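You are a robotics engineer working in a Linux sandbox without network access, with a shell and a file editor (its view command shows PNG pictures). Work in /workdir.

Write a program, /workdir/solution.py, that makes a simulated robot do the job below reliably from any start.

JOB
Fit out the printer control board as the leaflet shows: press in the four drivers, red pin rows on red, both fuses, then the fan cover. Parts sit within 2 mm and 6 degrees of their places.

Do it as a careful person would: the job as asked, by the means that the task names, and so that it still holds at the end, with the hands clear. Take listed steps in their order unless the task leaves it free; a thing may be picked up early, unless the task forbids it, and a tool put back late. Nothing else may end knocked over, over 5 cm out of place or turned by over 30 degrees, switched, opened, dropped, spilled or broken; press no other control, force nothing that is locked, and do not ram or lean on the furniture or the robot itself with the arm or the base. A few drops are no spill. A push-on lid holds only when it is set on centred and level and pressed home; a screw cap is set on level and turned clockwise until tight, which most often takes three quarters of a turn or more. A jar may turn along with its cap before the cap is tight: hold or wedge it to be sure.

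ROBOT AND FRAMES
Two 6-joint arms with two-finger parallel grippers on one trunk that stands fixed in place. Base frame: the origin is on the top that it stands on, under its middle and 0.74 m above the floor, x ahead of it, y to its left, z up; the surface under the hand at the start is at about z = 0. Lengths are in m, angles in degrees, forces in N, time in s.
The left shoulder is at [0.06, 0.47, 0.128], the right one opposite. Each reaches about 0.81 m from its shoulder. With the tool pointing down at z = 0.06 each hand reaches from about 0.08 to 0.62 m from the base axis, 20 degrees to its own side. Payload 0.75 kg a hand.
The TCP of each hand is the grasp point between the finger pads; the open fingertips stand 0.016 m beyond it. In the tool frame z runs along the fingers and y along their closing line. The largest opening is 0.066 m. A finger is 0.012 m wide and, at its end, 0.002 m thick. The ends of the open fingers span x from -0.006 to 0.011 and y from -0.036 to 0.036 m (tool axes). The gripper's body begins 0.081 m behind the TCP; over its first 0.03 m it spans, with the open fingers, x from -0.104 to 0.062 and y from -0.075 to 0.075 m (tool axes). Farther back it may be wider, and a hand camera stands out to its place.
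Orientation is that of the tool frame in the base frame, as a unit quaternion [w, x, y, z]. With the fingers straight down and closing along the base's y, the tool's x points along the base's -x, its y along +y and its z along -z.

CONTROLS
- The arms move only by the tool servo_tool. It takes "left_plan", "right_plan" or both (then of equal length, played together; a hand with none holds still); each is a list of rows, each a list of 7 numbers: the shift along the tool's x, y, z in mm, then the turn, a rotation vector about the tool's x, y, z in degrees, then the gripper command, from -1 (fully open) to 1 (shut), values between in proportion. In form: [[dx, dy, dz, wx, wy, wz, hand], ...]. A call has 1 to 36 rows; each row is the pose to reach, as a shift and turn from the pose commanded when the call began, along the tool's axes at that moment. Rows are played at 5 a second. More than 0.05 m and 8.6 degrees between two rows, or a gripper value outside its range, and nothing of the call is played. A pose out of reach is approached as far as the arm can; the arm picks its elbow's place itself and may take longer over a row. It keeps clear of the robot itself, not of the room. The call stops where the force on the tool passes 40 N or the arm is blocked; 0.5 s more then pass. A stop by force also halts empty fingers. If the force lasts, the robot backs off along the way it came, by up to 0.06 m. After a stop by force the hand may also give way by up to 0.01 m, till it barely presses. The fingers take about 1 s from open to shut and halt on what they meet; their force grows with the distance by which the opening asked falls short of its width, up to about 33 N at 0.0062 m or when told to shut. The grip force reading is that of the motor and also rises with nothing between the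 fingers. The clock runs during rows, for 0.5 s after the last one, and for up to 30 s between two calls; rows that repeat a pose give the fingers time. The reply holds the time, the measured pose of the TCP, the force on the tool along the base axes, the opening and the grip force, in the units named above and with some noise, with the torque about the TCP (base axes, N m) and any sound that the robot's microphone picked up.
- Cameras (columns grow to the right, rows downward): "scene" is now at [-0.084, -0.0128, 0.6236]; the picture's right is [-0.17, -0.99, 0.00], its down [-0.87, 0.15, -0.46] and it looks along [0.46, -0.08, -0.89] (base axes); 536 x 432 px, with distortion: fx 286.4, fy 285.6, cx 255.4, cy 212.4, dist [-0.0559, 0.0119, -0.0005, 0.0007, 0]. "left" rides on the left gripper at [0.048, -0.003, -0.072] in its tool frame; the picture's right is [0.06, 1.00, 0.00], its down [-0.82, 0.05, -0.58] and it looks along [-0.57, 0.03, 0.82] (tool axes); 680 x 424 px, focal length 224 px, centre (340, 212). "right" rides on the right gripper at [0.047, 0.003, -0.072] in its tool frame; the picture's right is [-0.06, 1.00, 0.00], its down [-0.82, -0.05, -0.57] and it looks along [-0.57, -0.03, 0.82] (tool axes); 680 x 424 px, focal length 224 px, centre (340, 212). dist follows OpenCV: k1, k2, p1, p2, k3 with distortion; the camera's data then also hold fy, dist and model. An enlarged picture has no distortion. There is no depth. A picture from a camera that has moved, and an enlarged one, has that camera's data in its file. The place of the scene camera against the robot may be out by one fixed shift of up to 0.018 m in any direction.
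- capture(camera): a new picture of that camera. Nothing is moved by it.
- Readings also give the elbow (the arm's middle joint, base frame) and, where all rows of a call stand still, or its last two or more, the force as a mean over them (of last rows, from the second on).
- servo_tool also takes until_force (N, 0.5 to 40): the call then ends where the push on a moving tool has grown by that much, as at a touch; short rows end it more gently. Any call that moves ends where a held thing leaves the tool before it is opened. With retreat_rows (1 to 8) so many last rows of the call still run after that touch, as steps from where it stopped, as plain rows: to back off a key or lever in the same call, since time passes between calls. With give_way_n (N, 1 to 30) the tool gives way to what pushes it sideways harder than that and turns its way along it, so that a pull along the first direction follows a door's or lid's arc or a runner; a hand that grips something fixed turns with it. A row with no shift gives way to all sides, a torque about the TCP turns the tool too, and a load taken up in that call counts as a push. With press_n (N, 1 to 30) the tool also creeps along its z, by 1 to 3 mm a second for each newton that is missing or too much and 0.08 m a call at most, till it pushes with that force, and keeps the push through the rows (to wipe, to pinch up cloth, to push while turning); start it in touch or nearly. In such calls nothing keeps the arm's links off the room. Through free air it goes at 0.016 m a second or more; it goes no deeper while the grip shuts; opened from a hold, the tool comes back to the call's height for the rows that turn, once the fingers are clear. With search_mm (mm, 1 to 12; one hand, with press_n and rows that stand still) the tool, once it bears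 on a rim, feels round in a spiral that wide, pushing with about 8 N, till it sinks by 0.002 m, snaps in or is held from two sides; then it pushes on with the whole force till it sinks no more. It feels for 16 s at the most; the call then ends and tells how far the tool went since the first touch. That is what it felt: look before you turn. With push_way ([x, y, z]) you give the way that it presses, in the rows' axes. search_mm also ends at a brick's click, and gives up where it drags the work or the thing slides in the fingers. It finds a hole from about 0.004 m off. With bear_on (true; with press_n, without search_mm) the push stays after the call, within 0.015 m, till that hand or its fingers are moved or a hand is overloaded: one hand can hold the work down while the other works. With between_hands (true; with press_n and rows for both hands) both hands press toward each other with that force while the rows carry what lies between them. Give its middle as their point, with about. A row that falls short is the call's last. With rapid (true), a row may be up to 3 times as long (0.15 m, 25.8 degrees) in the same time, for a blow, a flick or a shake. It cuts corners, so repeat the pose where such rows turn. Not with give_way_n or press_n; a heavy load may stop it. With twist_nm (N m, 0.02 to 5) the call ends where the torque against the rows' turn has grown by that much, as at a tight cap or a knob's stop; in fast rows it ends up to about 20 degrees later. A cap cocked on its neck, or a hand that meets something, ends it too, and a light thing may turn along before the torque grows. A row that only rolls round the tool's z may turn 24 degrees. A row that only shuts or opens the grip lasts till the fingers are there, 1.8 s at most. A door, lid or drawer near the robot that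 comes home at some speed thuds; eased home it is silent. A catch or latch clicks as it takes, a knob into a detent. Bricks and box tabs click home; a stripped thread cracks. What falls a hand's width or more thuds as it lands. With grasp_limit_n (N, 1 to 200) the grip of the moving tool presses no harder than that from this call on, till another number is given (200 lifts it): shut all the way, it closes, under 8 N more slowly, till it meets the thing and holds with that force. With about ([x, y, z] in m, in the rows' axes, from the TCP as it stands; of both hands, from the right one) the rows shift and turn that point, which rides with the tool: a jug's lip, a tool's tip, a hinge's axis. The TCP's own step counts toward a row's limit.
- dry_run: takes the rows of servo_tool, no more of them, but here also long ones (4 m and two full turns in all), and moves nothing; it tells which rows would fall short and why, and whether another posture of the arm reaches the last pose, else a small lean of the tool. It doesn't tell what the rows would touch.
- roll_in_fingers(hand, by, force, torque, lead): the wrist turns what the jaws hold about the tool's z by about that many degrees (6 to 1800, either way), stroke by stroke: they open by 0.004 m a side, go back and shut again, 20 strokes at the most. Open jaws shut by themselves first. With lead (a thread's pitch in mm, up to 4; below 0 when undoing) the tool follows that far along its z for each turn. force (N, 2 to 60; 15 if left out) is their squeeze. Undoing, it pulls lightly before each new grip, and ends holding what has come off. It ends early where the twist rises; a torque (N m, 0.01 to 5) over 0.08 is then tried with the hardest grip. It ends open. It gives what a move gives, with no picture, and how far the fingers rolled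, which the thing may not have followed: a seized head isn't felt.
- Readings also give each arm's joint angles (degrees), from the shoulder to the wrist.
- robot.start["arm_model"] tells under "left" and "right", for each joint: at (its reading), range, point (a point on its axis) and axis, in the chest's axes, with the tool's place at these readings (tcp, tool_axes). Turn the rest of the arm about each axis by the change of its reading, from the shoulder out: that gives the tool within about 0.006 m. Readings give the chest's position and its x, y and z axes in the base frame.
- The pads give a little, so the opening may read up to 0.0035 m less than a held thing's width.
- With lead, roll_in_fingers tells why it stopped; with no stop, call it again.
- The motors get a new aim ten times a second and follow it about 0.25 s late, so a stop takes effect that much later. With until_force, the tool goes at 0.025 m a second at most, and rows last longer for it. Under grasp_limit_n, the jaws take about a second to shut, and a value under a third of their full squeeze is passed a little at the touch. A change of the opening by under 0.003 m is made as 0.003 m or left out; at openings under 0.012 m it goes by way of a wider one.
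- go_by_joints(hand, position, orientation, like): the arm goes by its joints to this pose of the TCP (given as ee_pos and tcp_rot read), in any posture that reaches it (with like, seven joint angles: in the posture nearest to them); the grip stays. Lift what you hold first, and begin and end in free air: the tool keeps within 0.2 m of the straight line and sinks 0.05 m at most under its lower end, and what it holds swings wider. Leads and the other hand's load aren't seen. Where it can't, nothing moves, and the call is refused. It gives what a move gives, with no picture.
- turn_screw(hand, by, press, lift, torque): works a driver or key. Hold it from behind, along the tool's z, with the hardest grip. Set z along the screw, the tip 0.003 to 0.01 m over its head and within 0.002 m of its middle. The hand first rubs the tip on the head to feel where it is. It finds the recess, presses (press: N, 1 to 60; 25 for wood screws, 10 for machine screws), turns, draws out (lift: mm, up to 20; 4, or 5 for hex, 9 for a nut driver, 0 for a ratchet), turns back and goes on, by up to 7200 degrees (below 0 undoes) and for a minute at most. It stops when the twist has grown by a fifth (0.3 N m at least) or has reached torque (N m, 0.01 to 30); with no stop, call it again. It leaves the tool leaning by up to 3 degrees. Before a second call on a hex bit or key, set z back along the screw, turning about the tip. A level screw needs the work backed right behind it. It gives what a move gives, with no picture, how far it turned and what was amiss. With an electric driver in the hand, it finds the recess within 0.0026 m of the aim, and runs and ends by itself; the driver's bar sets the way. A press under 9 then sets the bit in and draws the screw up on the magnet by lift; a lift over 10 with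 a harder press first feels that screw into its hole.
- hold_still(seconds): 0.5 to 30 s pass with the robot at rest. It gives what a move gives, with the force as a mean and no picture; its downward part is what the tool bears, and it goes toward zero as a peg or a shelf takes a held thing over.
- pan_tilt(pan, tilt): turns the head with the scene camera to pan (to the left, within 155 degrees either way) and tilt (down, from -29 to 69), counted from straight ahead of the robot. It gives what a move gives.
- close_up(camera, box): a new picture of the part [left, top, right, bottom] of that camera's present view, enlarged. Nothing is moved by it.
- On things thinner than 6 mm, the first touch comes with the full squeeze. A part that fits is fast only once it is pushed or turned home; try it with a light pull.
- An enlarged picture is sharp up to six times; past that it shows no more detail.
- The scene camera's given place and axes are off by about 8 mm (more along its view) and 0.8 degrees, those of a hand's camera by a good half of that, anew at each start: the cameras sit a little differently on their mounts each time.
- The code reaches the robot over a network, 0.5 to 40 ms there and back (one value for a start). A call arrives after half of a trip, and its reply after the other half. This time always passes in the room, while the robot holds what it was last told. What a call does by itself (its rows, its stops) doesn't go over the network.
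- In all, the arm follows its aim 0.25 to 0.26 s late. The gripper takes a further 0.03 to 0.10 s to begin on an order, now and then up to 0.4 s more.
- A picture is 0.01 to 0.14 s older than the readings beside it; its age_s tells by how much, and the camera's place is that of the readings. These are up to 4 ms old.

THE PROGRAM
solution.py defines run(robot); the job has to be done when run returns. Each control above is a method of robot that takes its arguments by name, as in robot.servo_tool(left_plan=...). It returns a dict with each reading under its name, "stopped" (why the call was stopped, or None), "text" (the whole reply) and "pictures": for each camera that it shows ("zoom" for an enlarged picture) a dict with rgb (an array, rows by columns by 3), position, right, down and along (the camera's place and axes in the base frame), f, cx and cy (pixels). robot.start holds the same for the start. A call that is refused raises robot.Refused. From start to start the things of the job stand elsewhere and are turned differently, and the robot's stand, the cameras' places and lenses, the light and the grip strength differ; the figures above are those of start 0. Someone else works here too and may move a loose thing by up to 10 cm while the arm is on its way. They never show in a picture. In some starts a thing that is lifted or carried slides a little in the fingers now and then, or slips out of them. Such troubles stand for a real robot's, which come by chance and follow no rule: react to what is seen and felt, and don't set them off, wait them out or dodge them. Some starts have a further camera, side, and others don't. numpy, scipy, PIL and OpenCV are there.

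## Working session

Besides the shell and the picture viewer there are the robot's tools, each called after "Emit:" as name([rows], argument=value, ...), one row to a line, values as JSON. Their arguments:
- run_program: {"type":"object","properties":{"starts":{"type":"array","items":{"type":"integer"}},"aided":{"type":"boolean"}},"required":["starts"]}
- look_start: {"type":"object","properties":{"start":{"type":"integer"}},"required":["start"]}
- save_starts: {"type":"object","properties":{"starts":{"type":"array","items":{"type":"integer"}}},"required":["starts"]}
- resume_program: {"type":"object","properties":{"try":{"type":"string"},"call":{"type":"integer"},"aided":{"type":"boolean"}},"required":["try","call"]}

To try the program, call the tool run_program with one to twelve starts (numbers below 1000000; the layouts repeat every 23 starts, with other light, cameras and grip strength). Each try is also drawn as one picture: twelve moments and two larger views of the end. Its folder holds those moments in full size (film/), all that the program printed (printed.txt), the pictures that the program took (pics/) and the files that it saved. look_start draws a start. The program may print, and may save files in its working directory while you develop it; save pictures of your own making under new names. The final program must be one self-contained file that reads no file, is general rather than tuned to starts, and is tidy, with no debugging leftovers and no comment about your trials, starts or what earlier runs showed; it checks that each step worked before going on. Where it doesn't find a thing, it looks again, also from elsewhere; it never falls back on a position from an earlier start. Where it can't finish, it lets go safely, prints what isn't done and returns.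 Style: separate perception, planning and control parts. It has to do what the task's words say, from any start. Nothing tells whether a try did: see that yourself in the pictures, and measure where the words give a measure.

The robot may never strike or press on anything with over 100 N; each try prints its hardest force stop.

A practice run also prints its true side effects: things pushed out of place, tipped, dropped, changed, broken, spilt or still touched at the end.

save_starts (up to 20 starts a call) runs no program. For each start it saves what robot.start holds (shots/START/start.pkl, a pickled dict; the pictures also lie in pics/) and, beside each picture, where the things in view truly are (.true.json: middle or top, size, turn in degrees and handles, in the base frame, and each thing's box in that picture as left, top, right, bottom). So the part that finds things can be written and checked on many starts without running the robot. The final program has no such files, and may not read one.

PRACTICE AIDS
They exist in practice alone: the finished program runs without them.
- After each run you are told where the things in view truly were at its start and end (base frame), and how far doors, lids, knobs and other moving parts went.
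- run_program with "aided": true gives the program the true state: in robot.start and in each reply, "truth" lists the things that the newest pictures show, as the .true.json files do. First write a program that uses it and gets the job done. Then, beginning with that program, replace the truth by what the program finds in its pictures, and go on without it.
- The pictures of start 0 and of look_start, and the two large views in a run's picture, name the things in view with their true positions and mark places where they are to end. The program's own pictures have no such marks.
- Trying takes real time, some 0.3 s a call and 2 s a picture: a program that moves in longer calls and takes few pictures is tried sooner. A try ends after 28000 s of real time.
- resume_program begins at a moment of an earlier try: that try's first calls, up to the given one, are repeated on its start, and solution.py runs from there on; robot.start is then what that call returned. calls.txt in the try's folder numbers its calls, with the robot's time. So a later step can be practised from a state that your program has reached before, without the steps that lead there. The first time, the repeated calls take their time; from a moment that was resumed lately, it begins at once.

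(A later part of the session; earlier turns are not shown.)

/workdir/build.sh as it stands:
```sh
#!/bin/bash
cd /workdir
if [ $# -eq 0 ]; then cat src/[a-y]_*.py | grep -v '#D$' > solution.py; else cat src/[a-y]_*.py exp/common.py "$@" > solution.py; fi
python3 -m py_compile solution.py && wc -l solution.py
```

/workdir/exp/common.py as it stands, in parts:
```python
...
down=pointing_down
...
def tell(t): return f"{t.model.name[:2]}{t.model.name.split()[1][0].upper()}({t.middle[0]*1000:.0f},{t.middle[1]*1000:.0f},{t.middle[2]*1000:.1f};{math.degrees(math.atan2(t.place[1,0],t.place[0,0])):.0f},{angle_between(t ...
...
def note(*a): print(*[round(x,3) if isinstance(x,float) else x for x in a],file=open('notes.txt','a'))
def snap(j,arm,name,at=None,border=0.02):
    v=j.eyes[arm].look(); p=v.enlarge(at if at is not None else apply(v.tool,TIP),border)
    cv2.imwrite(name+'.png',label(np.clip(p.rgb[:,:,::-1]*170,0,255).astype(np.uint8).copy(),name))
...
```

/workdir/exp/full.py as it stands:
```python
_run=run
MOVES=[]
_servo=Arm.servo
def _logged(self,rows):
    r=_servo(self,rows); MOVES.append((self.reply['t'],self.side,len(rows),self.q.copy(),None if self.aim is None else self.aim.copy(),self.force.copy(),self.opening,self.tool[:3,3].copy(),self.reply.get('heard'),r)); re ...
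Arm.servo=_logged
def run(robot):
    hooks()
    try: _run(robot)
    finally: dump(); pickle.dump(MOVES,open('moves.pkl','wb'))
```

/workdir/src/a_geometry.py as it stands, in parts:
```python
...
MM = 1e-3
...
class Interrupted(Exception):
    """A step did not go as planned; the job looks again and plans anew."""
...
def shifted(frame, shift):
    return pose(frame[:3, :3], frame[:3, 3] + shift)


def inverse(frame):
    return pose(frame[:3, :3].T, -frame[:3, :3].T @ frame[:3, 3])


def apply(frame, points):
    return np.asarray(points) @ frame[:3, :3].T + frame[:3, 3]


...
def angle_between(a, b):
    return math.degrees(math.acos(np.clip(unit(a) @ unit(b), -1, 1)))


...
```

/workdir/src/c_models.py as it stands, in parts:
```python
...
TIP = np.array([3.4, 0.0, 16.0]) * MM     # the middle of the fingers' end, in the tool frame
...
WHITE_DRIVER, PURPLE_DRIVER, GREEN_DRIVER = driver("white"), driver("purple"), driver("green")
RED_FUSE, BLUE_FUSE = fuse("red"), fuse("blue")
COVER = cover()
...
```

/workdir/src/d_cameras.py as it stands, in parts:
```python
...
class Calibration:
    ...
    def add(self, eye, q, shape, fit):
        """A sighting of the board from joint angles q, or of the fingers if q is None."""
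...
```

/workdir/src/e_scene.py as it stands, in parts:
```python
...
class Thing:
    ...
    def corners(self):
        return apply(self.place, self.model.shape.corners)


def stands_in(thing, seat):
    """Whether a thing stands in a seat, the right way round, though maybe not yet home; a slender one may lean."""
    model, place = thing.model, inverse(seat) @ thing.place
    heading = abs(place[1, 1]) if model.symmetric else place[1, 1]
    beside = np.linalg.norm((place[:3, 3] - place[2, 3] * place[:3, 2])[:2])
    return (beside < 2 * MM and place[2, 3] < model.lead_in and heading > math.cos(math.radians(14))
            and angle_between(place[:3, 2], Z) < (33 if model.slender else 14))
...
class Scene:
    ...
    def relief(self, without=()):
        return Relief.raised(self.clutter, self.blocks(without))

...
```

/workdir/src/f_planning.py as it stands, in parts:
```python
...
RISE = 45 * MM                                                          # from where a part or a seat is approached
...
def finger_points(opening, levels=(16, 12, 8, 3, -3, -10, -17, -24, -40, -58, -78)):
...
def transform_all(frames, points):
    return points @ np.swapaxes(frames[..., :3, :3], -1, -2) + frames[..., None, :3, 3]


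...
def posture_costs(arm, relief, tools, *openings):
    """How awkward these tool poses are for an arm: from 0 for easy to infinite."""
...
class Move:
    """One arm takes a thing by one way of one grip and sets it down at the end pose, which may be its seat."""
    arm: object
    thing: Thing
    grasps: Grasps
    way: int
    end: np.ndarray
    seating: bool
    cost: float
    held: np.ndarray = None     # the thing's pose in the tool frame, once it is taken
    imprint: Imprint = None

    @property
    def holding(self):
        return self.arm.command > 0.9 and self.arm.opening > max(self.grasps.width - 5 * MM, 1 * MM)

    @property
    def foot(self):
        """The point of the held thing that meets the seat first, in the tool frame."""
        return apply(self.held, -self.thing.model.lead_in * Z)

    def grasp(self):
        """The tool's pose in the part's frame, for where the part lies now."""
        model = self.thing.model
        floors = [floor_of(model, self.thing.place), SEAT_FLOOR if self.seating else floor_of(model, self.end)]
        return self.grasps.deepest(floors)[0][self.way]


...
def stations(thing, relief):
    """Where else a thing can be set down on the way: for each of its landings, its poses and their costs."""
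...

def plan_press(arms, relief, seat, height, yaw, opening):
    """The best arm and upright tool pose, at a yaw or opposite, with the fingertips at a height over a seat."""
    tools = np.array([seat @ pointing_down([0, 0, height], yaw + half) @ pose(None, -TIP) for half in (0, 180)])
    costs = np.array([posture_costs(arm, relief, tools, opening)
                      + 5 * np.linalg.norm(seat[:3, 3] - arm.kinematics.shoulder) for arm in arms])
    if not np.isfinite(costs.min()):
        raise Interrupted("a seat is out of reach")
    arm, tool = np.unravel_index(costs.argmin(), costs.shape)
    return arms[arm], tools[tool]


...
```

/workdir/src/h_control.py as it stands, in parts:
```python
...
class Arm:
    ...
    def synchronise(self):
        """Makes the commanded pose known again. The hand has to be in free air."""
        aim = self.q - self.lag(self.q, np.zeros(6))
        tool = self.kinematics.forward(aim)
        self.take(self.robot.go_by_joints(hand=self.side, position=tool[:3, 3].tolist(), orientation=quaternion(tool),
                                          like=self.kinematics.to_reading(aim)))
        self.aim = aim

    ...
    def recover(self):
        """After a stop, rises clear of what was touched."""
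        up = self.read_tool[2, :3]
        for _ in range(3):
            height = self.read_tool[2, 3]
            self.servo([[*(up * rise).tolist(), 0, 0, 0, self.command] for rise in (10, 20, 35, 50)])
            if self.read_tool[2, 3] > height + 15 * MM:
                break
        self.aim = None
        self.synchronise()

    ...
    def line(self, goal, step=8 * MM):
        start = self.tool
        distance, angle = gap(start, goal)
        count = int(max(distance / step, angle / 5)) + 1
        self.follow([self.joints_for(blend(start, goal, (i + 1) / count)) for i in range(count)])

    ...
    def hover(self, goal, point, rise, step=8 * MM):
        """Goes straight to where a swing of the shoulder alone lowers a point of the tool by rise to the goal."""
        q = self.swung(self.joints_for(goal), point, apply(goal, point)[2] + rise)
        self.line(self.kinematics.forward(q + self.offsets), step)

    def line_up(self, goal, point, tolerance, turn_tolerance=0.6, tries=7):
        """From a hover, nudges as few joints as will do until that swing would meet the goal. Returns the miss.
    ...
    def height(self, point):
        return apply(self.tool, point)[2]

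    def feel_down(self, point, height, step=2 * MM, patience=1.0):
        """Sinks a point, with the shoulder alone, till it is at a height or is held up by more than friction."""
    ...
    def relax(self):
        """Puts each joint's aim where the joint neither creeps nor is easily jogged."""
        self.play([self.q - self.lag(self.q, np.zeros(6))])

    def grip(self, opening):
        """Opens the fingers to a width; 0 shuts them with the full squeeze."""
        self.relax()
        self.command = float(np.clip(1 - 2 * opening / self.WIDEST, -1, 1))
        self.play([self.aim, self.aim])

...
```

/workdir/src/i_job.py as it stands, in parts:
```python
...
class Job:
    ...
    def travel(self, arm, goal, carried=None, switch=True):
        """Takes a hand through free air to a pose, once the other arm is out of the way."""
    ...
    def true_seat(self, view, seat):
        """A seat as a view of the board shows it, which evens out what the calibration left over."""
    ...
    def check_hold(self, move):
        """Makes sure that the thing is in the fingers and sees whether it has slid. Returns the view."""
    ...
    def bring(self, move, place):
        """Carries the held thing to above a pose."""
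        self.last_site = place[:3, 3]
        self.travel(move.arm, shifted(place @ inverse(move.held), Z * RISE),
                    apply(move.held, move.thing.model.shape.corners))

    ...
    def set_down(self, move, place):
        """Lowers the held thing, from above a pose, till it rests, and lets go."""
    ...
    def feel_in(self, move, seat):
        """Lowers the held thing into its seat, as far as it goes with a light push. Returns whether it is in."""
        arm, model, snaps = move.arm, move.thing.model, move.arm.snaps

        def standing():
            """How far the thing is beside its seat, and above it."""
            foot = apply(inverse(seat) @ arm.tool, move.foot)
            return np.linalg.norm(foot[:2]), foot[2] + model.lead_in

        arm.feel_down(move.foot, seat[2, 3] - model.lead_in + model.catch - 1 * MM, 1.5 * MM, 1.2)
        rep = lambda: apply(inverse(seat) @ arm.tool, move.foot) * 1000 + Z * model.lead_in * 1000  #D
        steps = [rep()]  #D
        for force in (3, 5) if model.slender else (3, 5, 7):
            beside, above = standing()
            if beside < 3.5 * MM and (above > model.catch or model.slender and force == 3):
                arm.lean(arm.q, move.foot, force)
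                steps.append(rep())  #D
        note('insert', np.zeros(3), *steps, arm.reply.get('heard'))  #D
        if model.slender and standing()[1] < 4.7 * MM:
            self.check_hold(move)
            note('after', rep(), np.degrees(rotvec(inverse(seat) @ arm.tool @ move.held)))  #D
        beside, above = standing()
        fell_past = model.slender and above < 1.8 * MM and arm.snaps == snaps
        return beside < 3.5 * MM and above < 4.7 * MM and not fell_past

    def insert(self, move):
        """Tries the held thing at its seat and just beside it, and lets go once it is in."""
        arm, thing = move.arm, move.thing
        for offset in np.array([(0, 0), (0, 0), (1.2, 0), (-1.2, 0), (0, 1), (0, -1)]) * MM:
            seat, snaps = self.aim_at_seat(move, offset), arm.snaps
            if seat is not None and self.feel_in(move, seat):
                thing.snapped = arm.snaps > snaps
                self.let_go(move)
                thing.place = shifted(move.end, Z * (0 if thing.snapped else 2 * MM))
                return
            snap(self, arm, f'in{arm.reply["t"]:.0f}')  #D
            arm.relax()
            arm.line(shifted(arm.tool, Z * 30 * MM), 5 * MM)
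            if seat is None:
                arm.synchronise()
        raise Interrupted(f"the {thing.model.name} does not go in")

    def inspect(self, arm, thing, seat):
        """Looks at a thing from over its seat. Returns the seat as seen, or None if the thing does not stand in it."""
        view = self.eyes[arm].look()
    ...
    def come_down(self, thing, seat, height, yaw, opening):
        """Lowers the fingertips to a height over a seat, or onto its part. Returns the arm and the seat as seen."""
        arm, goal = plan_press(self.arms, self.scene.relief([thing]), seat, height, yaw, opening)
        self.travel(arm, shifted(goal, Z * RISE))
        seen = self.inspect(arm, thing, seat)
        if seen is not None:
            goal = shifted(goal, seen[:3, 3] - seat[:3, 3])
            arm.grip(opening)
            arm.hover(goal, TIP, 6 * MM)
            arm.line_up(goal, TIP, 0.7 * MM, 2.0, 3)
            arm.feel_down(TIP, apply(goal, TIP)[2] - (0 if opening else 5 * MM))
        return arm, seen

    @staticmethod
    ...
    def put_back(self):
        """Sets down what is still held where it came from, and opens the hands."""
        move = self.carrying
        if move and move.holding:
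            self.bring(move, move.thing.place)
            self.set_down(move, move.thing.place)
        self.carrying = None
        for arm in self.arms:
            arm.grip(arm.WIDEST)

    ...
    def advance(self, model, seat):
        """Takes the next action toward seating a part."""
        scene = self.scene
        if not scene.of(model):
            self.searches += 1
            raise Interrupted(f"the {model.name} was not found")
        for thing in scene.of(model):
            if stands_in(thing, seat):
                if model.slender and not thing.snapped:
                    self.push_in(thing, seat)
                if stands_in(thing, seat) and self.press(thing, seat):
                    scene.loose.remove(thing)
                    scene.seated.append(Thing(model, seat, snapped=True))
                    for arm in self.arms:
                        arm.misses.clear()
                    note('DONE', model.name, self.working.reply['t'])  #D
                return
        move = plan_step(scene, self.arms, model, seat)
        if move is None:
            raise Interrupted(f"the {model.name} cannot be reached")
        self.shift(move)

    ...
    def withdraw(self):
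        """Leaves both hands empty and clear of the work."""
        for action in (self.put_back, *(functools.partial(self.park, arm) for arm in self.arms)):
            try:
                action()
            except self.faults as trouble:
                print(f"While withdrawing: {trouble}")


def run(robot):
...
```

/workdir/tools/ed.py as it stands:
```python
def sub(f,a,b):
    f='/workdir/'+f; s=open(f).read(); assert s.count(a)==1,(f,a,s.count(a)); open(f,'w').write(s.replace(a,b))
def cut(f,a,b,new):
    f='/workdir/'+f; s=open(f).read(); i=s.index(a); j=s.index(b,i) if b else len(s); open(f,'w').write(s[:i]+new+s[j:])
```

View /workdir/v/b.png

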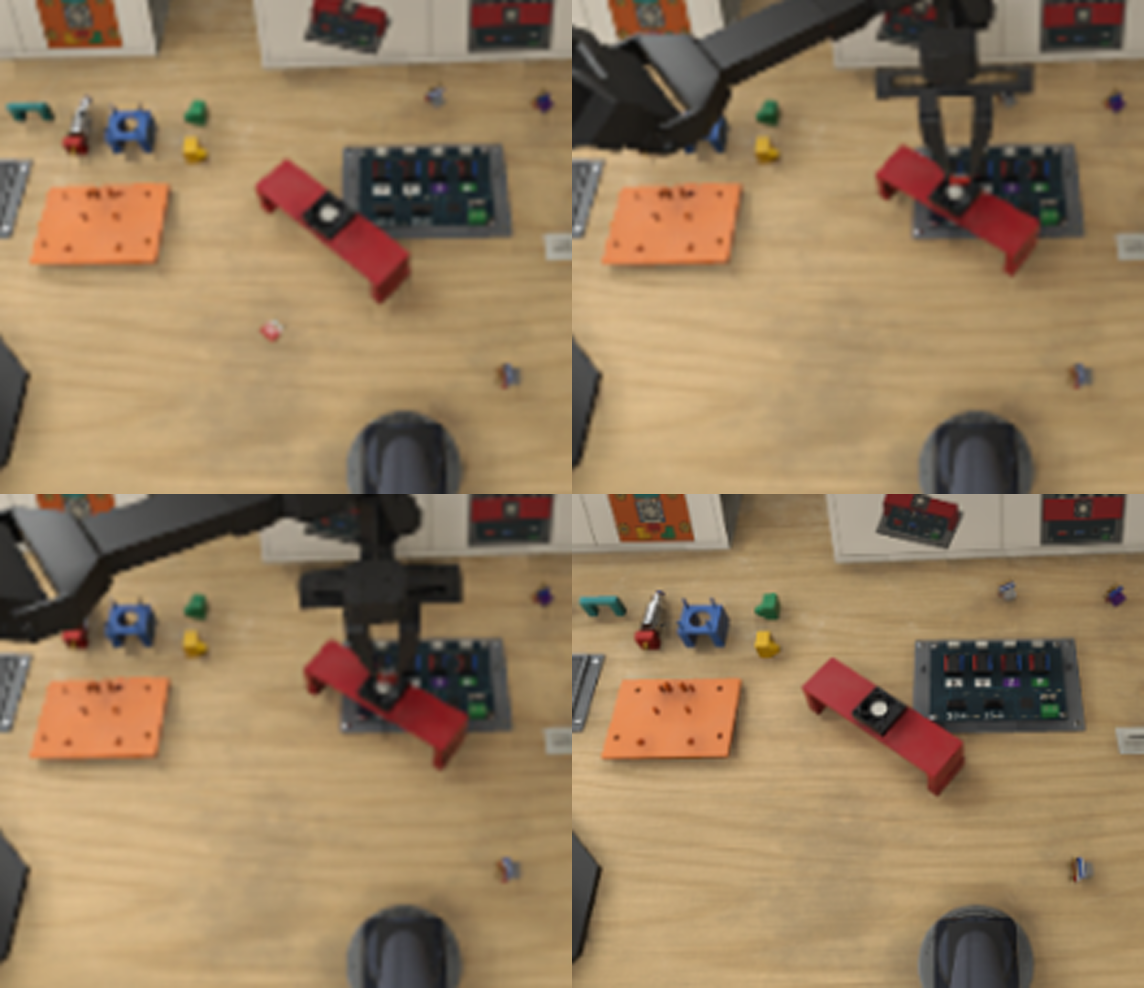

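View /workdir/v/a.png

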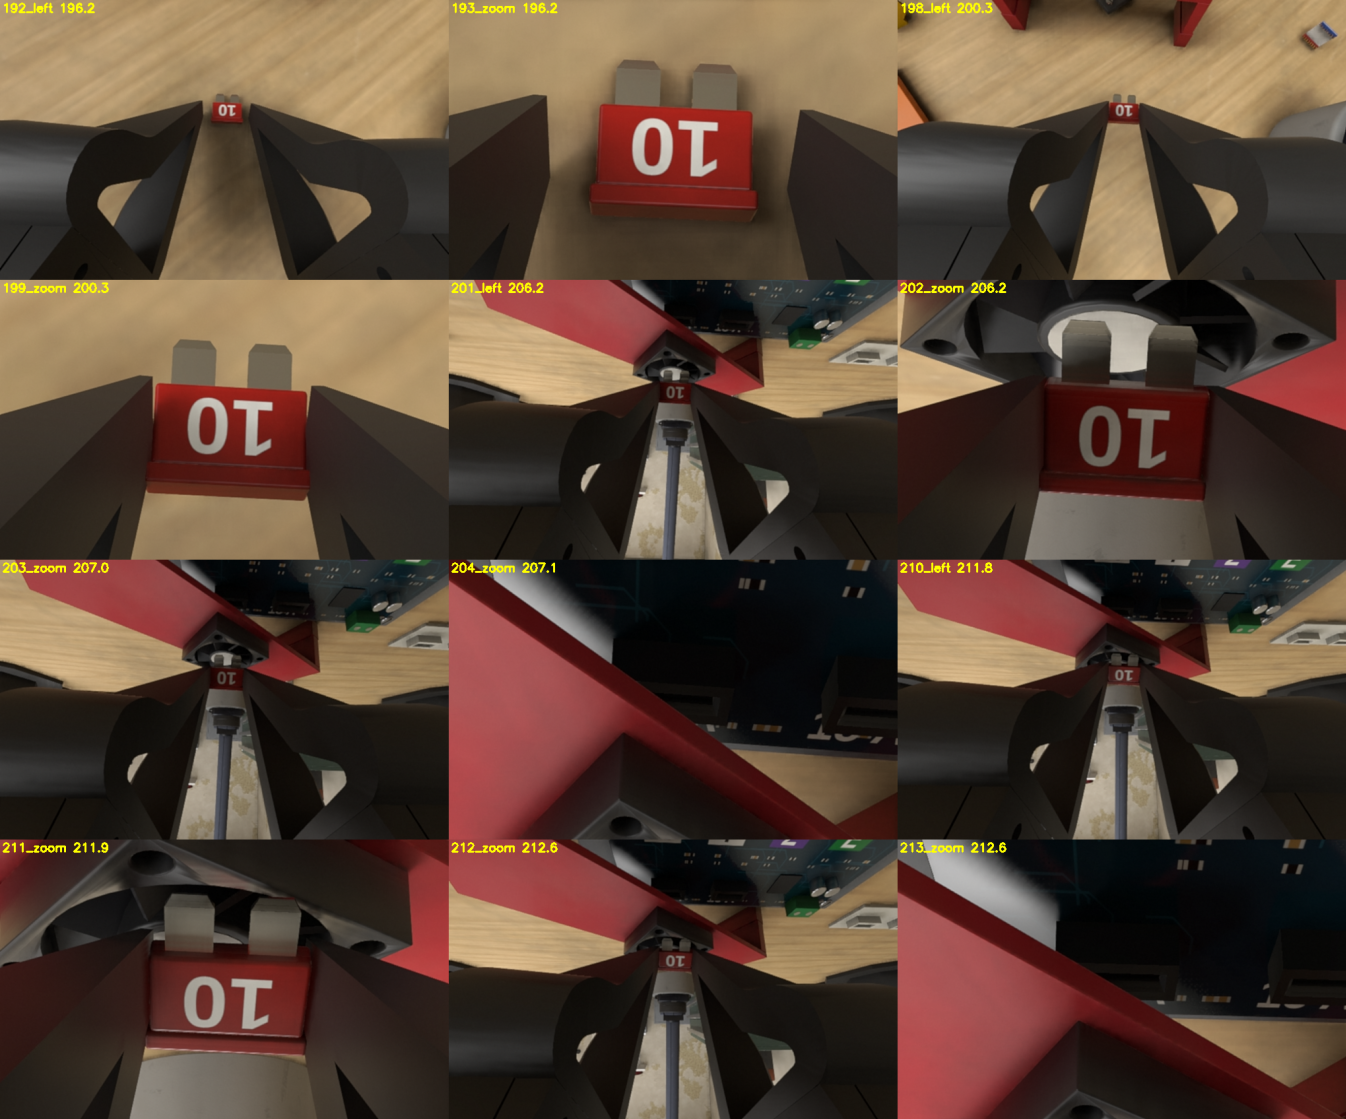

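```bash
cd /workdir && sed -n 1,200p src/c_models.py | grep -n -i -A22 "^class Model\|^def fuse\|^FUSE\|holder" | cut -c1-150 | head -130; for d in runs/052_start*; do [ $d != runs/052_start102 ] && echo $d && grep -h "^X off\|^stands\|^DONE\|^TROUBLE" $d/notes.txt | sed 's/array//g; s/  */ /g' | cut -c1-230; done | head -90
```

```text
37:def fuse_blocks(colour):
38-    """Blades side by side along y; z = 0 is where the body sits on the socket."""
39-    blocks = [(colour, span(0, 2.0), span(0, 9.0), (0, 10.25)), (colour, span(0, 2.55), span(0, 9.55), (10.25, 12.2))]
40-    for s in (1, -1):
41-        blocks.append(("metal", span(0, 0.45), (s * 1.95, s * 7.25), (-5.25, 0)))
42-        blocks.append(("metal", span(0, 0.45), (s * 1.95, s * 7.25), (-5.25, -6.5), span(0, 0.2), (s * 2.65, s * 6.55)))
43-    return blocks
44-
45-
46-def cover_blocks():
47-    """A bridge along y with the fan on top; z = 0 is the underside of its feet."""
48-    width = span(0, 24.0)
49-    blocks = [("red", width, span(0, 88.0), (44, 48)), ("dark", span(0, 20), span(0, 20), (48, 58))]
50-    for y in (-83, 83):
51-        blocks += [("red", width, span(y, 5.0), (16, 44)), ("red", width, span(y, 6.5), (0, 16))]
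52-    return blocks
53-
54-
55-DRIVER_SOCKETS = [(18.0, y, 19.1) for y in (48, 16, -16, -48)]
56:FUSE_SOCKETS = [(-34.0, y, 19.0) for y in (45, 5)]
57-COVER_SEAT = (18.0, 0.0, 3.5)
58-
59-
60-def board_blocks():
61-    """The origin is on the table under the middle of the base plate; the fuse sockets are toward -x."""
62-    pcb = 10.6
63-    blocks = [("metal", span(0, 61.7), span(0, 93.7), (0, 3.5)), ("dark", span(0, 51.8), span(0, 74.75), (9.0, pcb)),
64-              ("green", (-49.9, -40.1), (-64.0, -46.1), (pcb, 21.3)), ("dark?", span(-28, 4), (-64, -47), (pcb, 22))]
65-    for (x, y, top), label in zip(DRIVER_SOCKETS, ("white", "white", "purple", "green")):
66-        blocks += [(label, (-9.6, 1.6), span(y, 9.1), (pcb, pcb + 0.02)),
67-                   ("white", (42.15, 48.05), span(y, 6.2), (pcb, 17.3)),
68-                   ("dark?", span(x, 12.4), span(y, 7.24), (pcb, top - 1.3))]
69-        for stripe, s in (("red", 1), ("blue", -1)):
70-            rail = (y + s * 7.25, y + s * 9.9)
71-            blocks += [(stripe, span(x, 10.1), rail, (top - 1.2, top), span(x, 10.1), (y + s * 8.0, y + s * 9.9)),
72-                       (stripe + "?", span(x, 10.1), rail, (pcb, top - 1.2)),
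73-                       ("dark?", (x + s * 10.1, x + s * 12.4), span(y, 9.9), (pcb, top))]
74-    blocks += [("dark", span(x, 4.1), span(y, 10.85), (pcb, top)) for x, y, top in FUSE_SOCKETS]
75-    return blocks + [("metal?", span(COVER_SEAT[0], 3), span(y, 3), (3.5, 15.8)) for y in (-83, 83)]
76-
77-
78-BOARD = Shape(board_blocks(), 3.0)
--
104:class Model:
105-    """A sort of part. rests are the ways it lies on a table; from each of its landings it settles safely into one."""
106-    name: str
107-    colour: str
108-    shape: Shape
109-    rests: list
110-    landings: list
111-    grips: list
112-    symmetric: bool     # the same when turned half round
113-    lead_in: float      # how far above its seat it first meets the board
114-    catch: float        # how far above its seat it is safely in, and only a firm push takes it farther
115-
116-    @property
117-    def large(self):
118-        return self.shape.radius > 40 * MM
119-
120-    @property
121-    def slender(self):
122-        """Whether it would tip over under a push from above."""
123-        return np.ptp(self.shape.corners[:, 0]) < 0.5 * self.shape.corners[:, 2].max()
124-
125-    def resting(self, rest, yaw, spot):
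126-        """Its pose when it lies with its middle over a spot of a level surface."""
--
146:def fuse(colour):
147-    rests = [turn(Y, 87), turn(Y, -87), turn(X, 87), turn(X, 180)]
148-    body, whole = (span(0, 2.0), span(0, 9.0), (0.0, 10.0)), (span(0, 1.2), span(0, 6.0), (-6.5, 12.2))
149-    grips = [Grip(body, 1, 28), Grip(body, 0, 15), Grip(whole, 2, 27)]
150-    shape = Shape(fuse_blocks(colour), 0.7)
151-    return Model(colour + " fuse", colour, shape, rests, rests[:2], grips, True, 6.5 * MM, 4.4 * MM)
152-
153-
154-def cover():
155-    rests = [np.eye(3), turn(Y, 90), turn(Y, -90), turn(Y, 180)]
156-    fan, bridge = (span(0, 14.0), span(0, 20.0), (48.0, 58.0)), (span(0, 24.0), span(0, 8.0), (44.0, 48.0))
157-    feet = [(span(0, 24.0), span(y, 6.5), (0.0, 16.0)) for y in (-83, 83)]
158-    grips = [Grip(fan, 1, 53, 49.0), Grip(bridge, 0, 61)] + [Grip(foot, 1, 30) for foot in feet]
159-    return Model("fan cover", "red", Shape(cover_blocks(), 2.5), rests, rests[:3], grips, True, 12.5 * MM, 2.5 * MM)
160-
161-
162-WHITE_DRIVER, PURPLE_DRIVER, GREEN_DRIVER = driver("white"), driver("purple"), driver("green")
163-RED_FUSE, BLUE_FUSE = fuse("red"), fuse("blue")
164-COVER = cover()
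165-
166-# The leaflet's steps: what goes where on the board
167-STEPS = [(label, model, pose(None, np.array(seat) * MM)) for label, model, seat in zip(
168-    ("driver X", "driver Y", "driver Z", "driver E", "10 A fuse", "15 A fuse", "fan cover"),
runs/052_start107
TROUBLE 134.7 the red fuse is not where it was
X off -0.9 F7 kin [5.96 4.64 3.37 0. ] x-5.3 vis [-1.94 -0.77 1.53] rot [ 1.74 -7.94 -0.84] slid 2.2/11 snap True held (([275., 65., 23.]), 11) -> (([275., 65., 23.]), 8) (([275., 65., 23.]), 8) 226.8
stands [-0.77 -0.37 0.62] [ 0.74 -6.28 -0.89]
stands [-0.14 -0.05 -0.1 ] [-0.51 -1.5 -0.27]
DONE red fuse 277.4
X off -0.5 F9 kin [ 6.09 5.45 3.87 -0.07 -2.12] x6.5 vis [ 0.93 0.68 -0.65] rot [-2.11 10.39 -1.34] slid 3.9/15 snap True held (([275., 25., 22.]), 13) -> (([275., 25., 23.]), 5) (([275., 25., 23.]), 5) 371.0
stands [-0.4 -0.07 0.83] [ 0.15 -5.28 0.07]
stands [-0.22 -0.14 0.28] [-0.67 -0.16 -0.11]
DONE blue fuse 421.7
runs/052_start109
X off -0.3 F7 kin [ 7.81 6.35 3.89 -1. ] x7.7 vis [0.78 0.5 2.08] rot [-1.17 20.92 -1.32] slid 4.8/24 snap False held (([273., 15., 24.]), 26) -> (([273., 15., 24.]), 21) (([273., 15., 24.]), 21) 179.6
stands [-1.43 0.1 1.5 ] [ 1.89 -21.27 -0.64]
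stands [-0.58 -0.01 1.48] [ 0.6 -0.59 0.14]
stands [-0.43 0.1 0.18] [ 0.02 -0.67 0.08]
DONE red fuse 263.4
X off -0.8 F5 kin [5.47 4.93 3.75] x-0.9 vis [-0.86 -0.34 3.68] rot [ 0.66 1.12 -0.44] slid 0.1/0 snap False held (([276., -25., 27.]), 1) -> (([276., -25., 27.]), 1) (([276., -25., 27.]), 1) 313.4
X off -0.6 F3 kin [5.75 5.26] x-1.0 vis [-0.81 -0.41 5.23] rot [ 0.01 0.09 -0.16] slid 0.1/0 snap False held (([276., -25., 28.]), 1)
X off 0.9 F5 kin [6.56 6.56 6.42] x0.5 vis [0.78 0.47 6.38] rot [0.23 0.22 0. ] slid 0.2/0 snap False held (([278., -24., 30.]), 3)
X off 0.5 F9 kin [ 5.91 4.79 3.78 -1.02 -3.8 ] x-7.7 vis [-4.62 -0.39 -0.34] rot [ 1.33 7.88 -0.28] slid 4.8/4 snap True held (([274., -25., 23.]), 22) -> (([275., -25., 23.]), 10) (([275., -25., 23.]), 10) 381.5
stands [-0.91 -0.18 1.27] [-1. -9.13 0.17]
stands [-0.18 -0.02 0.17] [-0.23 -1.43 0.12]
DONE blue fuse 425.5
runs/052_start110
X off 0.8 F7 kin [ 5.39 4.21 3.14 -0.87] x3.9 vis [1.29 0.02 0.68] rot [ 0.81 10.46 1.19] slid 1.9/13 snap True held (([275., 15., 23.]), 9) -> (([275., 15., 23.]), 6) (([275., 15., 23.]), 6) 217.2
stands [-1.14 0.28 1.43] [-0.66 -4.79 0.95]
stands [-0.63 0.15 0.47] [-0.17 0.14 0.34]
DONE red fuse 261.2
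X off -0.0 F9 kin [ 5.57 4.36 3.21 -0.81 -3.3 ] x-5.1 vis [ 0.81 0.22 -1.29] rot [ 1.26 -11.04 -1.25] slid 4.3/15 snap True held (([275., -25., 22.]), 15) -> (([275., -25., 23.]), 6) (([275., -25., 23.]), 6) 306.0
stands [-0.77 0.22 0.94] [ 1.1 -5.13 0.23]
stands [-0.5 0.24 0.67] [ 0.83 -0.84 0.23]
DONE blue fuse 350.1
runs/052_start111
X off 0.1 F5 kin [5.6 5.38 3.32] x1.7 vis [1. 0. 3.32] rot [-0.09 -0.18 -0.13] slid 0.3/1 snap False held (([276., 15., 26.]), 3) -> (([276., 14., 27.]), 5) (([276., 14., 27.]), 5) 177.3
TROUBLE 222.9 the right arm stopped: stopped in row 1 (right hand): the held thing left the tool; the commanded pose is now the measured one
stands [-0.8 -0.74 0.09] [ 4.95 -13.27 2.07]
stands [-0.49 -0.1 0.54] [ 0.86 -0.34 0.05]
stands [-0.28 0.03 0. ] [-0.33 -0.69 -0.02]
DONE red fuse 337.3
X off 0.3 F7 kin [ 4.84 4.09 2.24 -1.25] x-2.8 vis [-1.08 -0.17 -0.45] rot [-0.66 -2.42 0.19] slid 1.1/5 snap True held (([276., -25., 23.]), 3) -> (([276., -25., 23.]), 3) (([276., -25., 23.]), 3) 441.6
stands [-0.43 0.23 0.82] [ 0.56 -2. 1.46]
stands [-0.31 0.26 0.53] [ 0.73 -1.5 0.42]
DONE blue fuse 494.7
runs/052_start28
TROUBLE 138.7 the red fuse is not where it was
X off 0.2 F3 kin [7.32 5.64] x-0.6 vis [-0.97 0.41 5.55] rot [ 0.09 1.36 -0.24] slid 0.3/1 snap False held (([276., 15., 29.]), 2)
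X off 0.9 F3 kin [7.42 5.51] x-0.5 vis [-1.05 0.15 5.93] rot [-0.31 1.18 -0.17] slid 0.2/1 snap False held (([276., 15., 29.]), 1)
X off -0.2 F3 kin [5.73 5.12] x-0.7 vis [-1.17 0.09 4.88] rot [-0.12 0.97 -0.65] slid 0.3/1 snap False held (([276., 15., 28.]), 0) -> (([276., 15., 28.]), 0) (([276., 15., 28.]), 0) 301.2
TROUBLE 340.8 the left arm stopped: stopped in row 1 (left hand): the held thing left the tool; the commanded pose is now the measured one
stands [-0.82 0.4 1.17] [ -3.49 -12.32 -0.39]
stands [-0.3 0.17 0.64] [-2.6 -0.29 -0.49]
stands [-0.24 0.02 -0.08] [-0.01 -2.31 -0.04]
DONE red fuse 456.2
TROUBLE 510.9 the right arm stopped: stopped in row 1 (right hand): the held thing left the tool; the commanded pose is now the measured one
stands [-0.92 -0.44 0.98] [ 3.66 -14.91 0.99]
stands [-0.77 -0.75 2.15] [ 3.38 0.35 -0.53]
stands [-0.71 -0.04 1.17] [ 0.76 -1.2 0.48]
DONE blue fuse 616.6
```

```bash
cd /workdir && rm -rf src_bak10 && cp -r src src_bak10 && python3 - <<'E'
exec(open('/workdir/tools/ed.py').read())
f='src/i_job.py'
sub(f,'''        if model.slender and standing()[1] < 4.7 * MM:
            self.check_hold(move)
''','''        if model.slender and standing()[1] < 5.5 * MM:
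            seat = self.true_seat(self.check_hold(move), move.end)
''')
sub(f,'''        fell_past = model.slender and above < 1.8 * MM and arm.snaps == snaps
        return beside < 3.5 * MM and above < 4.7 * MM and not fell_past
''','''        fell_past = model.slender and above < 1.8 * MM and beside > 2.2 * MM
        return arm.snaps > snaps or beside < 3.5 * MM and above < 4.7 * MM and not fell_past
''')
sub(f,'''            snap(self, arm, f'in{arm.reply["t"]:.0f}')  #D
            arm.relax()
            arm.line(shifted(arm.tool, Z * 30 * MM), 5 * MM)
            if seat is None:
                arm.synchronise()
''','''            snap(self, arm, f'in{arm.reply["t"]:.0f}')  #D
            held_up = arm.height(move.foot) - move.end[2, 3]
            arm.relax()
            arm.line(shifted(arm.tool, Z * 30 * MM), 5 * MM)
            if seat is None:
                arm.synchronise()
            elif held_up > 10 * MM:
                raise Interrupted(f"something is in the way of the {thing.model.name}")
''')
sub(f,'''        """Lowers the fingertips to a height over a seat, or onto its part. Returns the arm and the seat as seen."""
        arm, goal = plan_press(self.arms, self.scene.relief([thing]), seat, height, yaw, opening)
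        self.travel(arm, shifted(goal, Z * RISE))
        seen = self.inspect(arm, thing, seat)
        if seen is not None:
            goal = shifted(goal, seen[:3, 3] - seat[:3, 3])
            arm.grip(opening)
            arm.hover(goal, TIP, 6 * MM)
            arm.line_up(goal, TIP, 0.7 * MM, 2.0, 3)
            arm.feel_down(TIP, apply(goal, TIP)[2] - (0 if opening else 5 * MM))
        return arm, seen
''','''        """Lowers the open fingertips to a height over a seat, or the shut ones onto its part.

        Returns the arm and the seat as seen, or None for the seat if the part does not stand ready for that.
        """
        arm, goal = plan_press(self.arms, self.scene.relief([thing]), seat, height, yaw, opening)
        self.travel(arm, shifted(goal, Z * RISE))
        seen = self.inspect(arm, thing, seat)
        if seen is None or thing.would_tip and not opening:
            return arm, None
        goal = shifted(goal, seen[:3, 3] - seat[:3, 3])
        arm.grip(opening)
        arm.hover(goal, TIP, 6 * MM)
        arm.line_up(goal, TIP, 0.7 * MM, 2.0, 3)
        arm.feel_down(TIP, apply(goal, TIP)[2] - (0 if opening else 5 * MM))
        return arm, seen
''')
sub(f,'''        """Sets down what is still held where it came from, and opens the hands."""
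        move = self.carrying
        if move and move.holding:
            self.bring(move, move.thing.place)
            self.set_down(move, move.thing.place)
''','''        """Sets down what is still held, where it came from or else on a free spot, and opens the hands."""
        move = self.carrying
        if move and move.holding:
            place = plan_set_aside(move, self.scene.relief()) if move.turned_back else move.thing.place
            move.turned_back = True
            self.bring(move, place)
            self.set_down(move, place)
''')
sub(f,'''                if model.slender and not thing.snapped:
''','''                if thing.would_tip or model.slender and not thing.snapped:
''')
sub(f,'''            try:
                action()
            except self.faults as trouble:
                print(f"While withdrawing: {trouble}")
''','''            for _ in range(3):
                try:
                    action()
                    break
                except self.faults as trouble:
                    print(f"While withdrawing: {trouble}")
''')
f='src/f_planning.py'
sub(f,'''    imprint: Imprint = None
''','''    imprint: Imprint = None
    turned_back: bool = False   # whether putting the thing back has been tried
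''')
sub(f,'''def plan_press(arms,''','''def plan_set_aside(move, relief):
    """The pose on the table in which the thing that a move holds is most easily set down."""
    places = np.vstack([move.thing.place[None]] + [places for places, _ in stations(move.thing, relief)])
    tools, opening = places @ inverse(move.held), move.grasps.opening
    above_table = transform_all(tools, finger_points(opening))[..., 2].min(1) > -1 * MM
    return places[np.where(above_table, posture_costs(move.arm, relief, tools, opening), np.inf).argmin()]


def plan_press(arms,''')
sub('src/e_scene.py','''        return apply(self.place, self.model.shape.corners)


def stands_in''','''        return apply(self.place, self.model.shape.corners)

    @property
    def would_tip(self):
        """Whether it leans so far that a push from above would knock it over."""
        return self.model.slender and angle_between(self.place[:3, 2], Z) > 12


def stands_in''')
E
cat > exp/back.py <<'E'
_insert0, _down0, _seen = Job.insert, Job.set_down, set()
def _insert(self, move):
    if move.thing.model.name not in _seen and move.thing.model in (PURPLE_DRIVER, RED_FUSE, COVER):
        _seen.add(move.thing.model.name); self._fail = True
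        raise Interrupted('test')
    _insert0(self, move)
def _down(self, move, place):
    if getattr(self, '_fail', False):
        self._fail = False
        raise Interrupted('test down')
    note('set down at', tell(Thing(move.thing.model, place)))
    _down0(self, move, place)
Job.insert, Job.set_down = _insert, _down
E
./build.sh exp/full.py exp/back.py; awk 'length>120 && !/#D$/' src/*.py
```

```text
2330 solution.py
```

Emit:
run_program(starts=[109,102,107])

```text
start 109: the program ran to its end; ended at 2528 s after 1862 calls; force stops 0; side effects: none; picture: runs/053_start109/film.png
truly, at the start (base frame, m): white motor driver middle [0.44, -0.105, 0.008], turned -72.0 degrees; purple motor driver middle [0.432, -0.032, 0.008], turned -136.0 degrees; green motor driver middle [0.308, -0.265, 0.008], turned 13.0 degrees; blue blade fuse middle [0.314, -0.165, 0.002], turned -23.0 degrees; fan cover middle [0.358, 0.131, 0.024], turned 1.0 degrees; yellow air duct middle [0.364, 0.231, 0.011], turned -90.0 degrees; green air duct middle [0.42, 0.241, 0.011], turned -90.0 degrees; fan shroud middle [0.39, 0.31, 0.023], turned -90.0 degrees; fuse holder middle [0.235, -0.198, 0.006], turned -90.0 degrees; carriage front plate middle [0.27, 0.325, 0.014], turned -90.0 degrees; hot end middle [0.403, 0.375, 0.011], turned -90.0 degrees; control board leaflet middle [0.602, -0.09, 0.133], turned -83.0 degrees; hot end clamp middle [0.425, 0.44, 0.013], turned -90.0 degrees; carriage back plate middle [0.31, 0.515, 0.027], turned -90.0 degrees; hot end fan middle [0.425, 0.515, 0.005], turned -90.0 degrees; print head leaflet middle [0.619, 0.515, 0.133], turned -90.0 degrees
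truly, at the end (base frame, m): green motor driver middle [0.328, -0.078, 0.025], turned -90.0 degrees; fan cover middle [0.298, 0.157, 0.024], turned 2.0 degrees; carriage front plate middle [0.27, 0.325, 0.014], turned -90.0 degrees; carriage back plate middle [0.31, 0.515, 0.027], turned -90.0 degrees; hot end middle [0.403, 0.375, 0.011], turned -90.0 degrees; fan shroud middle [0.39, 0.31, 0.023], turned -90.0 degrees; hot end fan middle [0.425, 0.515, 0.005], turned -90.0 degrees; fuse holder middle [0.235, -0.198, 0.006], turned -90.0 degrees; fan guard middle [0.425, 0.587, 0.004], turned -90.0 degrees; print head leaflet middle [0.619, 0.515, 0.133], turned -90.0 degrees
Looking again: test
Looking again: test down
Looking again: test
Looking again: test down
Looking again: the blue fuse is not where it was
Looking again: the blue fuse is not where it was
Looking again: the blue fuse is not where it was
Looking again: the blue fuse is not where it was
Looking again: the blue fuse is not where it was
Looking again: the blue fuse was not found
Looking again: the blue fuse was not found
Not done: 15 A fuse, fan cover

start 102: the program ran to its end; ended at 1450 s after 1176 calls; force stops 0; side effects: none; picture: runs/053_start102/film.png
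truly, at the start (base frame, m): white motor driver middle [0.442, -0.047, 0.008], turned -154.0 degrees; white motor driver middle [0.091, -0.104, 0.008], turned -89.0 degrees; purple motor driver middle [0.432, -0.178, 0.008], turned -142.0 degrees; green motor driver middle [0.423, -0.25, 0.008], turned 101.0 degrees; red blade fuse middle [0.342, -0.147, 0.002], turned -28.0 degrees; blue blade fuse middle [0.265, -0.316, 0.002], turned 152.0 degrees; fan cover middle [0.248, 0.071, 0.029], turned 48.0 degrees; yellow air duct middle [0.364, 0.231, 0.011], turned -90.0 degrees; green air duct middle [0.42, 0.241, 0.011], turned -90.0 degrees; control board leaflet middle [0.598, -0.039, 0.133], turned -88.0 degrees; fuse holder middle [0.235, -0.198, 0.006], turned -90.0 degrees; fan shroud middle [0.39, 0.31, 0.023], turned -90.0 degrees; carriage front plate middle [0.27, 0.325, 0.014], turned -90.0 degrees; hot end middle [0.403, 0.375, 0.011], turned -90.0 degrees; hot end clamp middle [0.425, 0.44, 0.013], turned -90.0 degrees
truly, at the end (base frame, m): white motor driver middle [0.328, 0.018, 0.025], turned -90.0 degrees; white motor driver middle [0.328, -0.014, 0.025], turned -90.0 degrees; purple motor driver middle [0.328, -0.046, 0.025], turned -90.0 degrees; green motor driver middle [0.328, -0.078, 0.025], turned -90.0 degrees; red blade fuse middle [0.276, 0.015, 0.023], turned -89.0 degrees; blue blade fuse middle [0.276, -0.025, 0.022], turned -90.0 degrees; fan cover middle [0.328, -0.03, 0.034], turned 90.0 degrees; wheel spacer middle [0.217, 0.449, 0.005], turned 90.0 degrees; carriage front plate middle [0.27, 0.325, 0.014], turned -90.0 degrees; wheel spacer middle [0.217, 0.493, 0.005], turned 90.0 degrees; carriage back plate middle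 [0.31, 0.515, 0.027], turned -90.0 degrees; hot end middle [0.403, 0.375, 0.011], turned -90.0 degrees; wheel spacer middle [0.217, 0.537, 0.005], turned 90.0 degrees; hot end clamp middle [0.425, 0.44, 0.013], turned -90.0 degrees; fan shroud middle [0.39, 0.31, 0.023], turned -90.0 degrees; wheel spacer middle [0.217, 0.581, 0.005], turned 90.0 degrees
Looking again: the white driver is not where it was
Looking again: test
Looking again: test down
Looking again: test
Looking again: test down
Looking again: test
Looking again: test down
All parts are pressed home.

start 107: the program ran to its end; ended at 2653 s after 2165 calls; force stops 0; side effects: none; picture: runs/053_start107/film.png
truly, at the start (base frame, m): white motor driver middle [0.085, -0.079, 0.008], turned -68.0 degrees; white motor driver middle [0.189, 0.098, 0.008], turned 112.0 degrees; purple motor driver middle [0.431, 0.014, 0.008], turned -170.0 degrees; green motor driver middle [0.238, -0.263, 0.008], turned -72.0 degrees; red blade fuse middle [0.328, -0.175, 0.002], turned -99.0 degrees; blue blade fuse middle [0.174, -0.014, 0.002], turned -10.0 degrees; fan cover middle [0.304, 0.179, 0.024], turned -7.0 degrees; yellow air duct middle [0.364, 0.281, 0.011], turned -90.0 degrees; green air duct middle [0.42, 0.291, 0.011], turned -90.0 degrees; fuse holder middle [0.235, -0.148, 0.006], turned -90.0 degrees; fan shroud middle [0.39, 0.36, 0.023], turned -90.0 degrees; control board leaflet middle [0.578, -0.083, 0.133], turned -87.0 degrees; carriage front plate middle [0.27, 0.375, 0.014], turned -90.0 degrees; hot end middle [0.403, 0.425, 0.011], turned -90.0 degrees; hot end clamp middle [0.425, 0.49, 0.013], turned -90.0 degrees; wheel spacer middle [0.217,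 0.499, 0.005], turned 90.0 degrees
truly, at the end (base frame, m): white motor driver middle [0.328, 0.068, 0.025], turned -90.0 degrees; white motor driver middle [0.328, 0.036, 0.025], turned -90.0 degrees; purple motor driver middle [0.328, 0.004, 0.025], turned -90.0 degrees; green motor driver middle [0.328, -0.028, 0.025], turned -90.0 degrees; red blade fuse middle [0.276, 0.065, 0.022], turned 90.0 degrees; blue blade fuse middle [0.278, 0.027, 0.027], turned 92.0 degrees; fan cover middle [0.151, 0.185, 0.024], turned 91.0 degrees; carriage front plate middle [0.27, 0.375, 0.014], turned -90.0 degrees; wheel spacer middle [0.217, 0.499, 0.005], turned 90.0 degrees; fan shroud middle [0.39, 0.36, 0.023], turned -90.0 degrees; hot end middle [0.403, 0.425, 0.011], turned -90.0 degrees; wheel spacer middle [0.217, 0.543, 0.005], turned 90.0 degrees; carriage back plate middle [0.31, 0.565, 0.027], turned -90.0 degrees; yellow air duct middle [0.364, 0.281, 0.011], turned -90.0 degrees; hot end clamp middle [0.425, 0.49, 0.013], turned -90.0 degrees; wheel spacer middle [0.217, 0.587, 0.005], turned 90.0 degrees
Looking again: test
Looking again: test down
Looking again: test
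Looking again: test down
Looking again: the blue fuse is not where it was
Not done: 15 A fuse, fan cover
```

```bash
cd /workdir; for s in 109 107; do echo == $s; awk '/DONE red fuse/{f=1} f' runs/053_start$s/notes.txt | grep -v "^held\|^board\|^doubt" | cut -c1-200 | head -60; done
```

```text
== 109
DONE red fuse 1257.1
blF(311,-162,2.2;-112,87) right grip0 tilt -39->48 to SEAT cost 3.56
again 0.428 0.302
take 0.889 [0.89 0.89 0.89] [-0.22  0.14 -0.43] [ 0.08 -0.03  0.11]
cover 9.569 14.799 [-0.62  1.01 -1.24] 1279.2
miss [0. 0.] 0.061
insert [0. 0. 0.] [0.41 0.61 4.86] [0.36 0.3  4.75] [-0.07  0.25  3.22] None
after [-0.01 -0.1   3.38] [-1.16  1.47  0.69]
TROUBLE 1320.5 the blue fuse is not where it was
survey [] faC(292,161,24.0;101,90) blF(275,-21,26.4;180,17)
TROUBLE 1433.2 the blue fuse is not where it was
survey [] faC(293,160,24.0;-66,90) blF(275,-21,25.8;180,17)
TROUBLE 1546.6 the blue fuse is not where it was
survey [] faC(293,160,24.0;-97,90) blF(275,-21,26.7;180,17)
TROUBLE 1661.1 the blue fuse is not where it was
survey [] faC(293,160,24.0;-69,90) blF(275,-21,27.0;179,17)
TROUBLE 1772.9 the blue fuse is not where it was
survey ['blue fuse'] faC(293,160,24.0;-124,90)
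TROUBLE 2138.6 the blue fuse was not found
survey ['blue fuse'] faC(293,160,24.0;-70,90)
TROUBLE 2518.2 the blue fuse was not found
== 107
DONE red fuse 997.8
blF(171,-10,2.2;78,87) right grip0 tilt -1->-1 to blF(280,-380,2.2;140,87) cost 4.18
again 2.368 1.614
take 0.808 [0.79 0.81 0.79] [-0.11  0.05 -0.17] [ 0.11 -0.   -0.26]
cover 35.108 35.128 [-0.45  0.83 -0.33] 1017.7
set down at blF(280,-380,2.2;140,87)
down [-1.13 -1.27 -1.91]
blF(279,-381,2.2;140,87) right grip0 tilt -43->44 to SEAT cost 2.95
again 1.204 0.297
take 0.668 [0.67 0.67 0.67] [ 0.25  0.01 -0.15] [ 0.07 -0.01 -0.68]
cover 9.318 19.958 [-0.98 -0.52 -2.12] 1060.2
miss [0. 0.] 0.113
insert [0. 0. 0.] [ 1.29 -0.96  5.73] [ 1.35 -0.96  5.62] [ 1.44 -0.91  3.67] None
after [ 1.33 -0.28  4.06] [ 1.05 -1.67  1.21]
TROUBLE 1104.9 the blue fuse is not where it was
survey [] faC(303,182,24.0;99,90) blF(279,30,9.1;-2,84)
faC(303,182,24.0;99,90) left grip0 tilt -2->-2 to faC(150,190,24.0;0,90) cost 1.05
again 0.257 0.234
take 0.862 [0.75 0.86 0.86] [-0.34  1.54 -1.03] [-0.56  0.16 -0.15]
cover 155.06 125.538 [-0.12  0.37 -0.25] 1179.3
set down at faC(150,190,24.0;0,90)
down [-0.49 -1.75 -0.01]
faC(150,188,24.0;79,90) left grip0 tilt -2->-2 to faC(150,190,24.0;-140,90) cost 1.05
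again 0.574 0.061
take 0.827 [0.82 0.82 0.83] [-0.69 -0.22 -0.36] [-0.04 -0.26  0.  ]
cover 155.06 138.933 [ 0.06 -0.04 -0.12] 1218.0
set down at faC(150,190,24.0;-140,90)
down [-0.6   0.75 -0.09]
faC(149,191,24.0;117,90) left grip0 tilt -2->-2 to faC(150,190,24.0;0,90) cost 1.05
again 1.446 0.173
take 0.852 [0.85 0.85 0.81] [0.94 1.   0.38] [-0.32  0.42  0.21]
cover 155.06 134.71 [-0.02  0.25 -0.24] 1257.0
set down at faC(150,190,24.0;0,90)
down [ 0.04 -0.07 -0.05]
faC(150,190,24.0;-165,90) left grip0 tilt -2->-2 to faC(150,190,24.0;-140,90) cost 1.05
again 0.83 0.025
take 0.839 [0.84 0.84 0.84] [-0.53  0.16 -0.1 ] [-0.02 -0.22 -0.01]
cover 155.06 143.388 [-0.03 -1.01 -0.05] 1297.2
set down at faC(150,190,24.0;-140,90)
down [0.04 1.3  0.08]
faC(150,191,24.0;-174,90) left grip0 tilt -2->-2 to faC(150,190,24.0;0,90) cost 1.05
again 1.787 0.002
take 0.851 [0.85 0.85 0.84] [0.67 0.73 0.26] [-0.38  0.51  0.26]
cover 155.06 131.643 [-0.62  0.12 -0.74] 1336.2
set down at faC(150,190,24.0;0,90)
down [ 0.03 -0.42  0.28]
faC(150,190,24.0;-68,90) left grip0 tilt -2->-2 to faC(150,190,24.0;-140,90) cost 1.05
again 0.466 0.024
take 0.833 [0.83 0.83 0.82] [-1.16 -0.04  0.08] [ 0.08 -0.26  0.1 ]
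cover 155.06 135.755 [ 0.03  0.53 -1.4 ] 1376.3
set down at faC(150,190,24.0;-140,90)
down [ 0.92 -1.44  0.07]
faC(151,189,24.0;128,90) left grip0 tilt -2->-2 to faC(150,190,24.0;0,90) cost 1.05
again 1.506 0.114
take 0.857 [0.86 0.86 0.83] [0.68 0.77 0.09] [-0.47  0.42  0.12]
cover 155.06 133.999 [ 0.29 -0.61  0.08] 1415.2
set down at faC(150,190,24.0;0,90)
down [ 1.    0.26 -0.22]
faC(151,190,24.0;107,90) left grip0 tilt -2->-2 to faC(150,190,24.0;-140,90) cost 1.05
again 0.669 0.053
```

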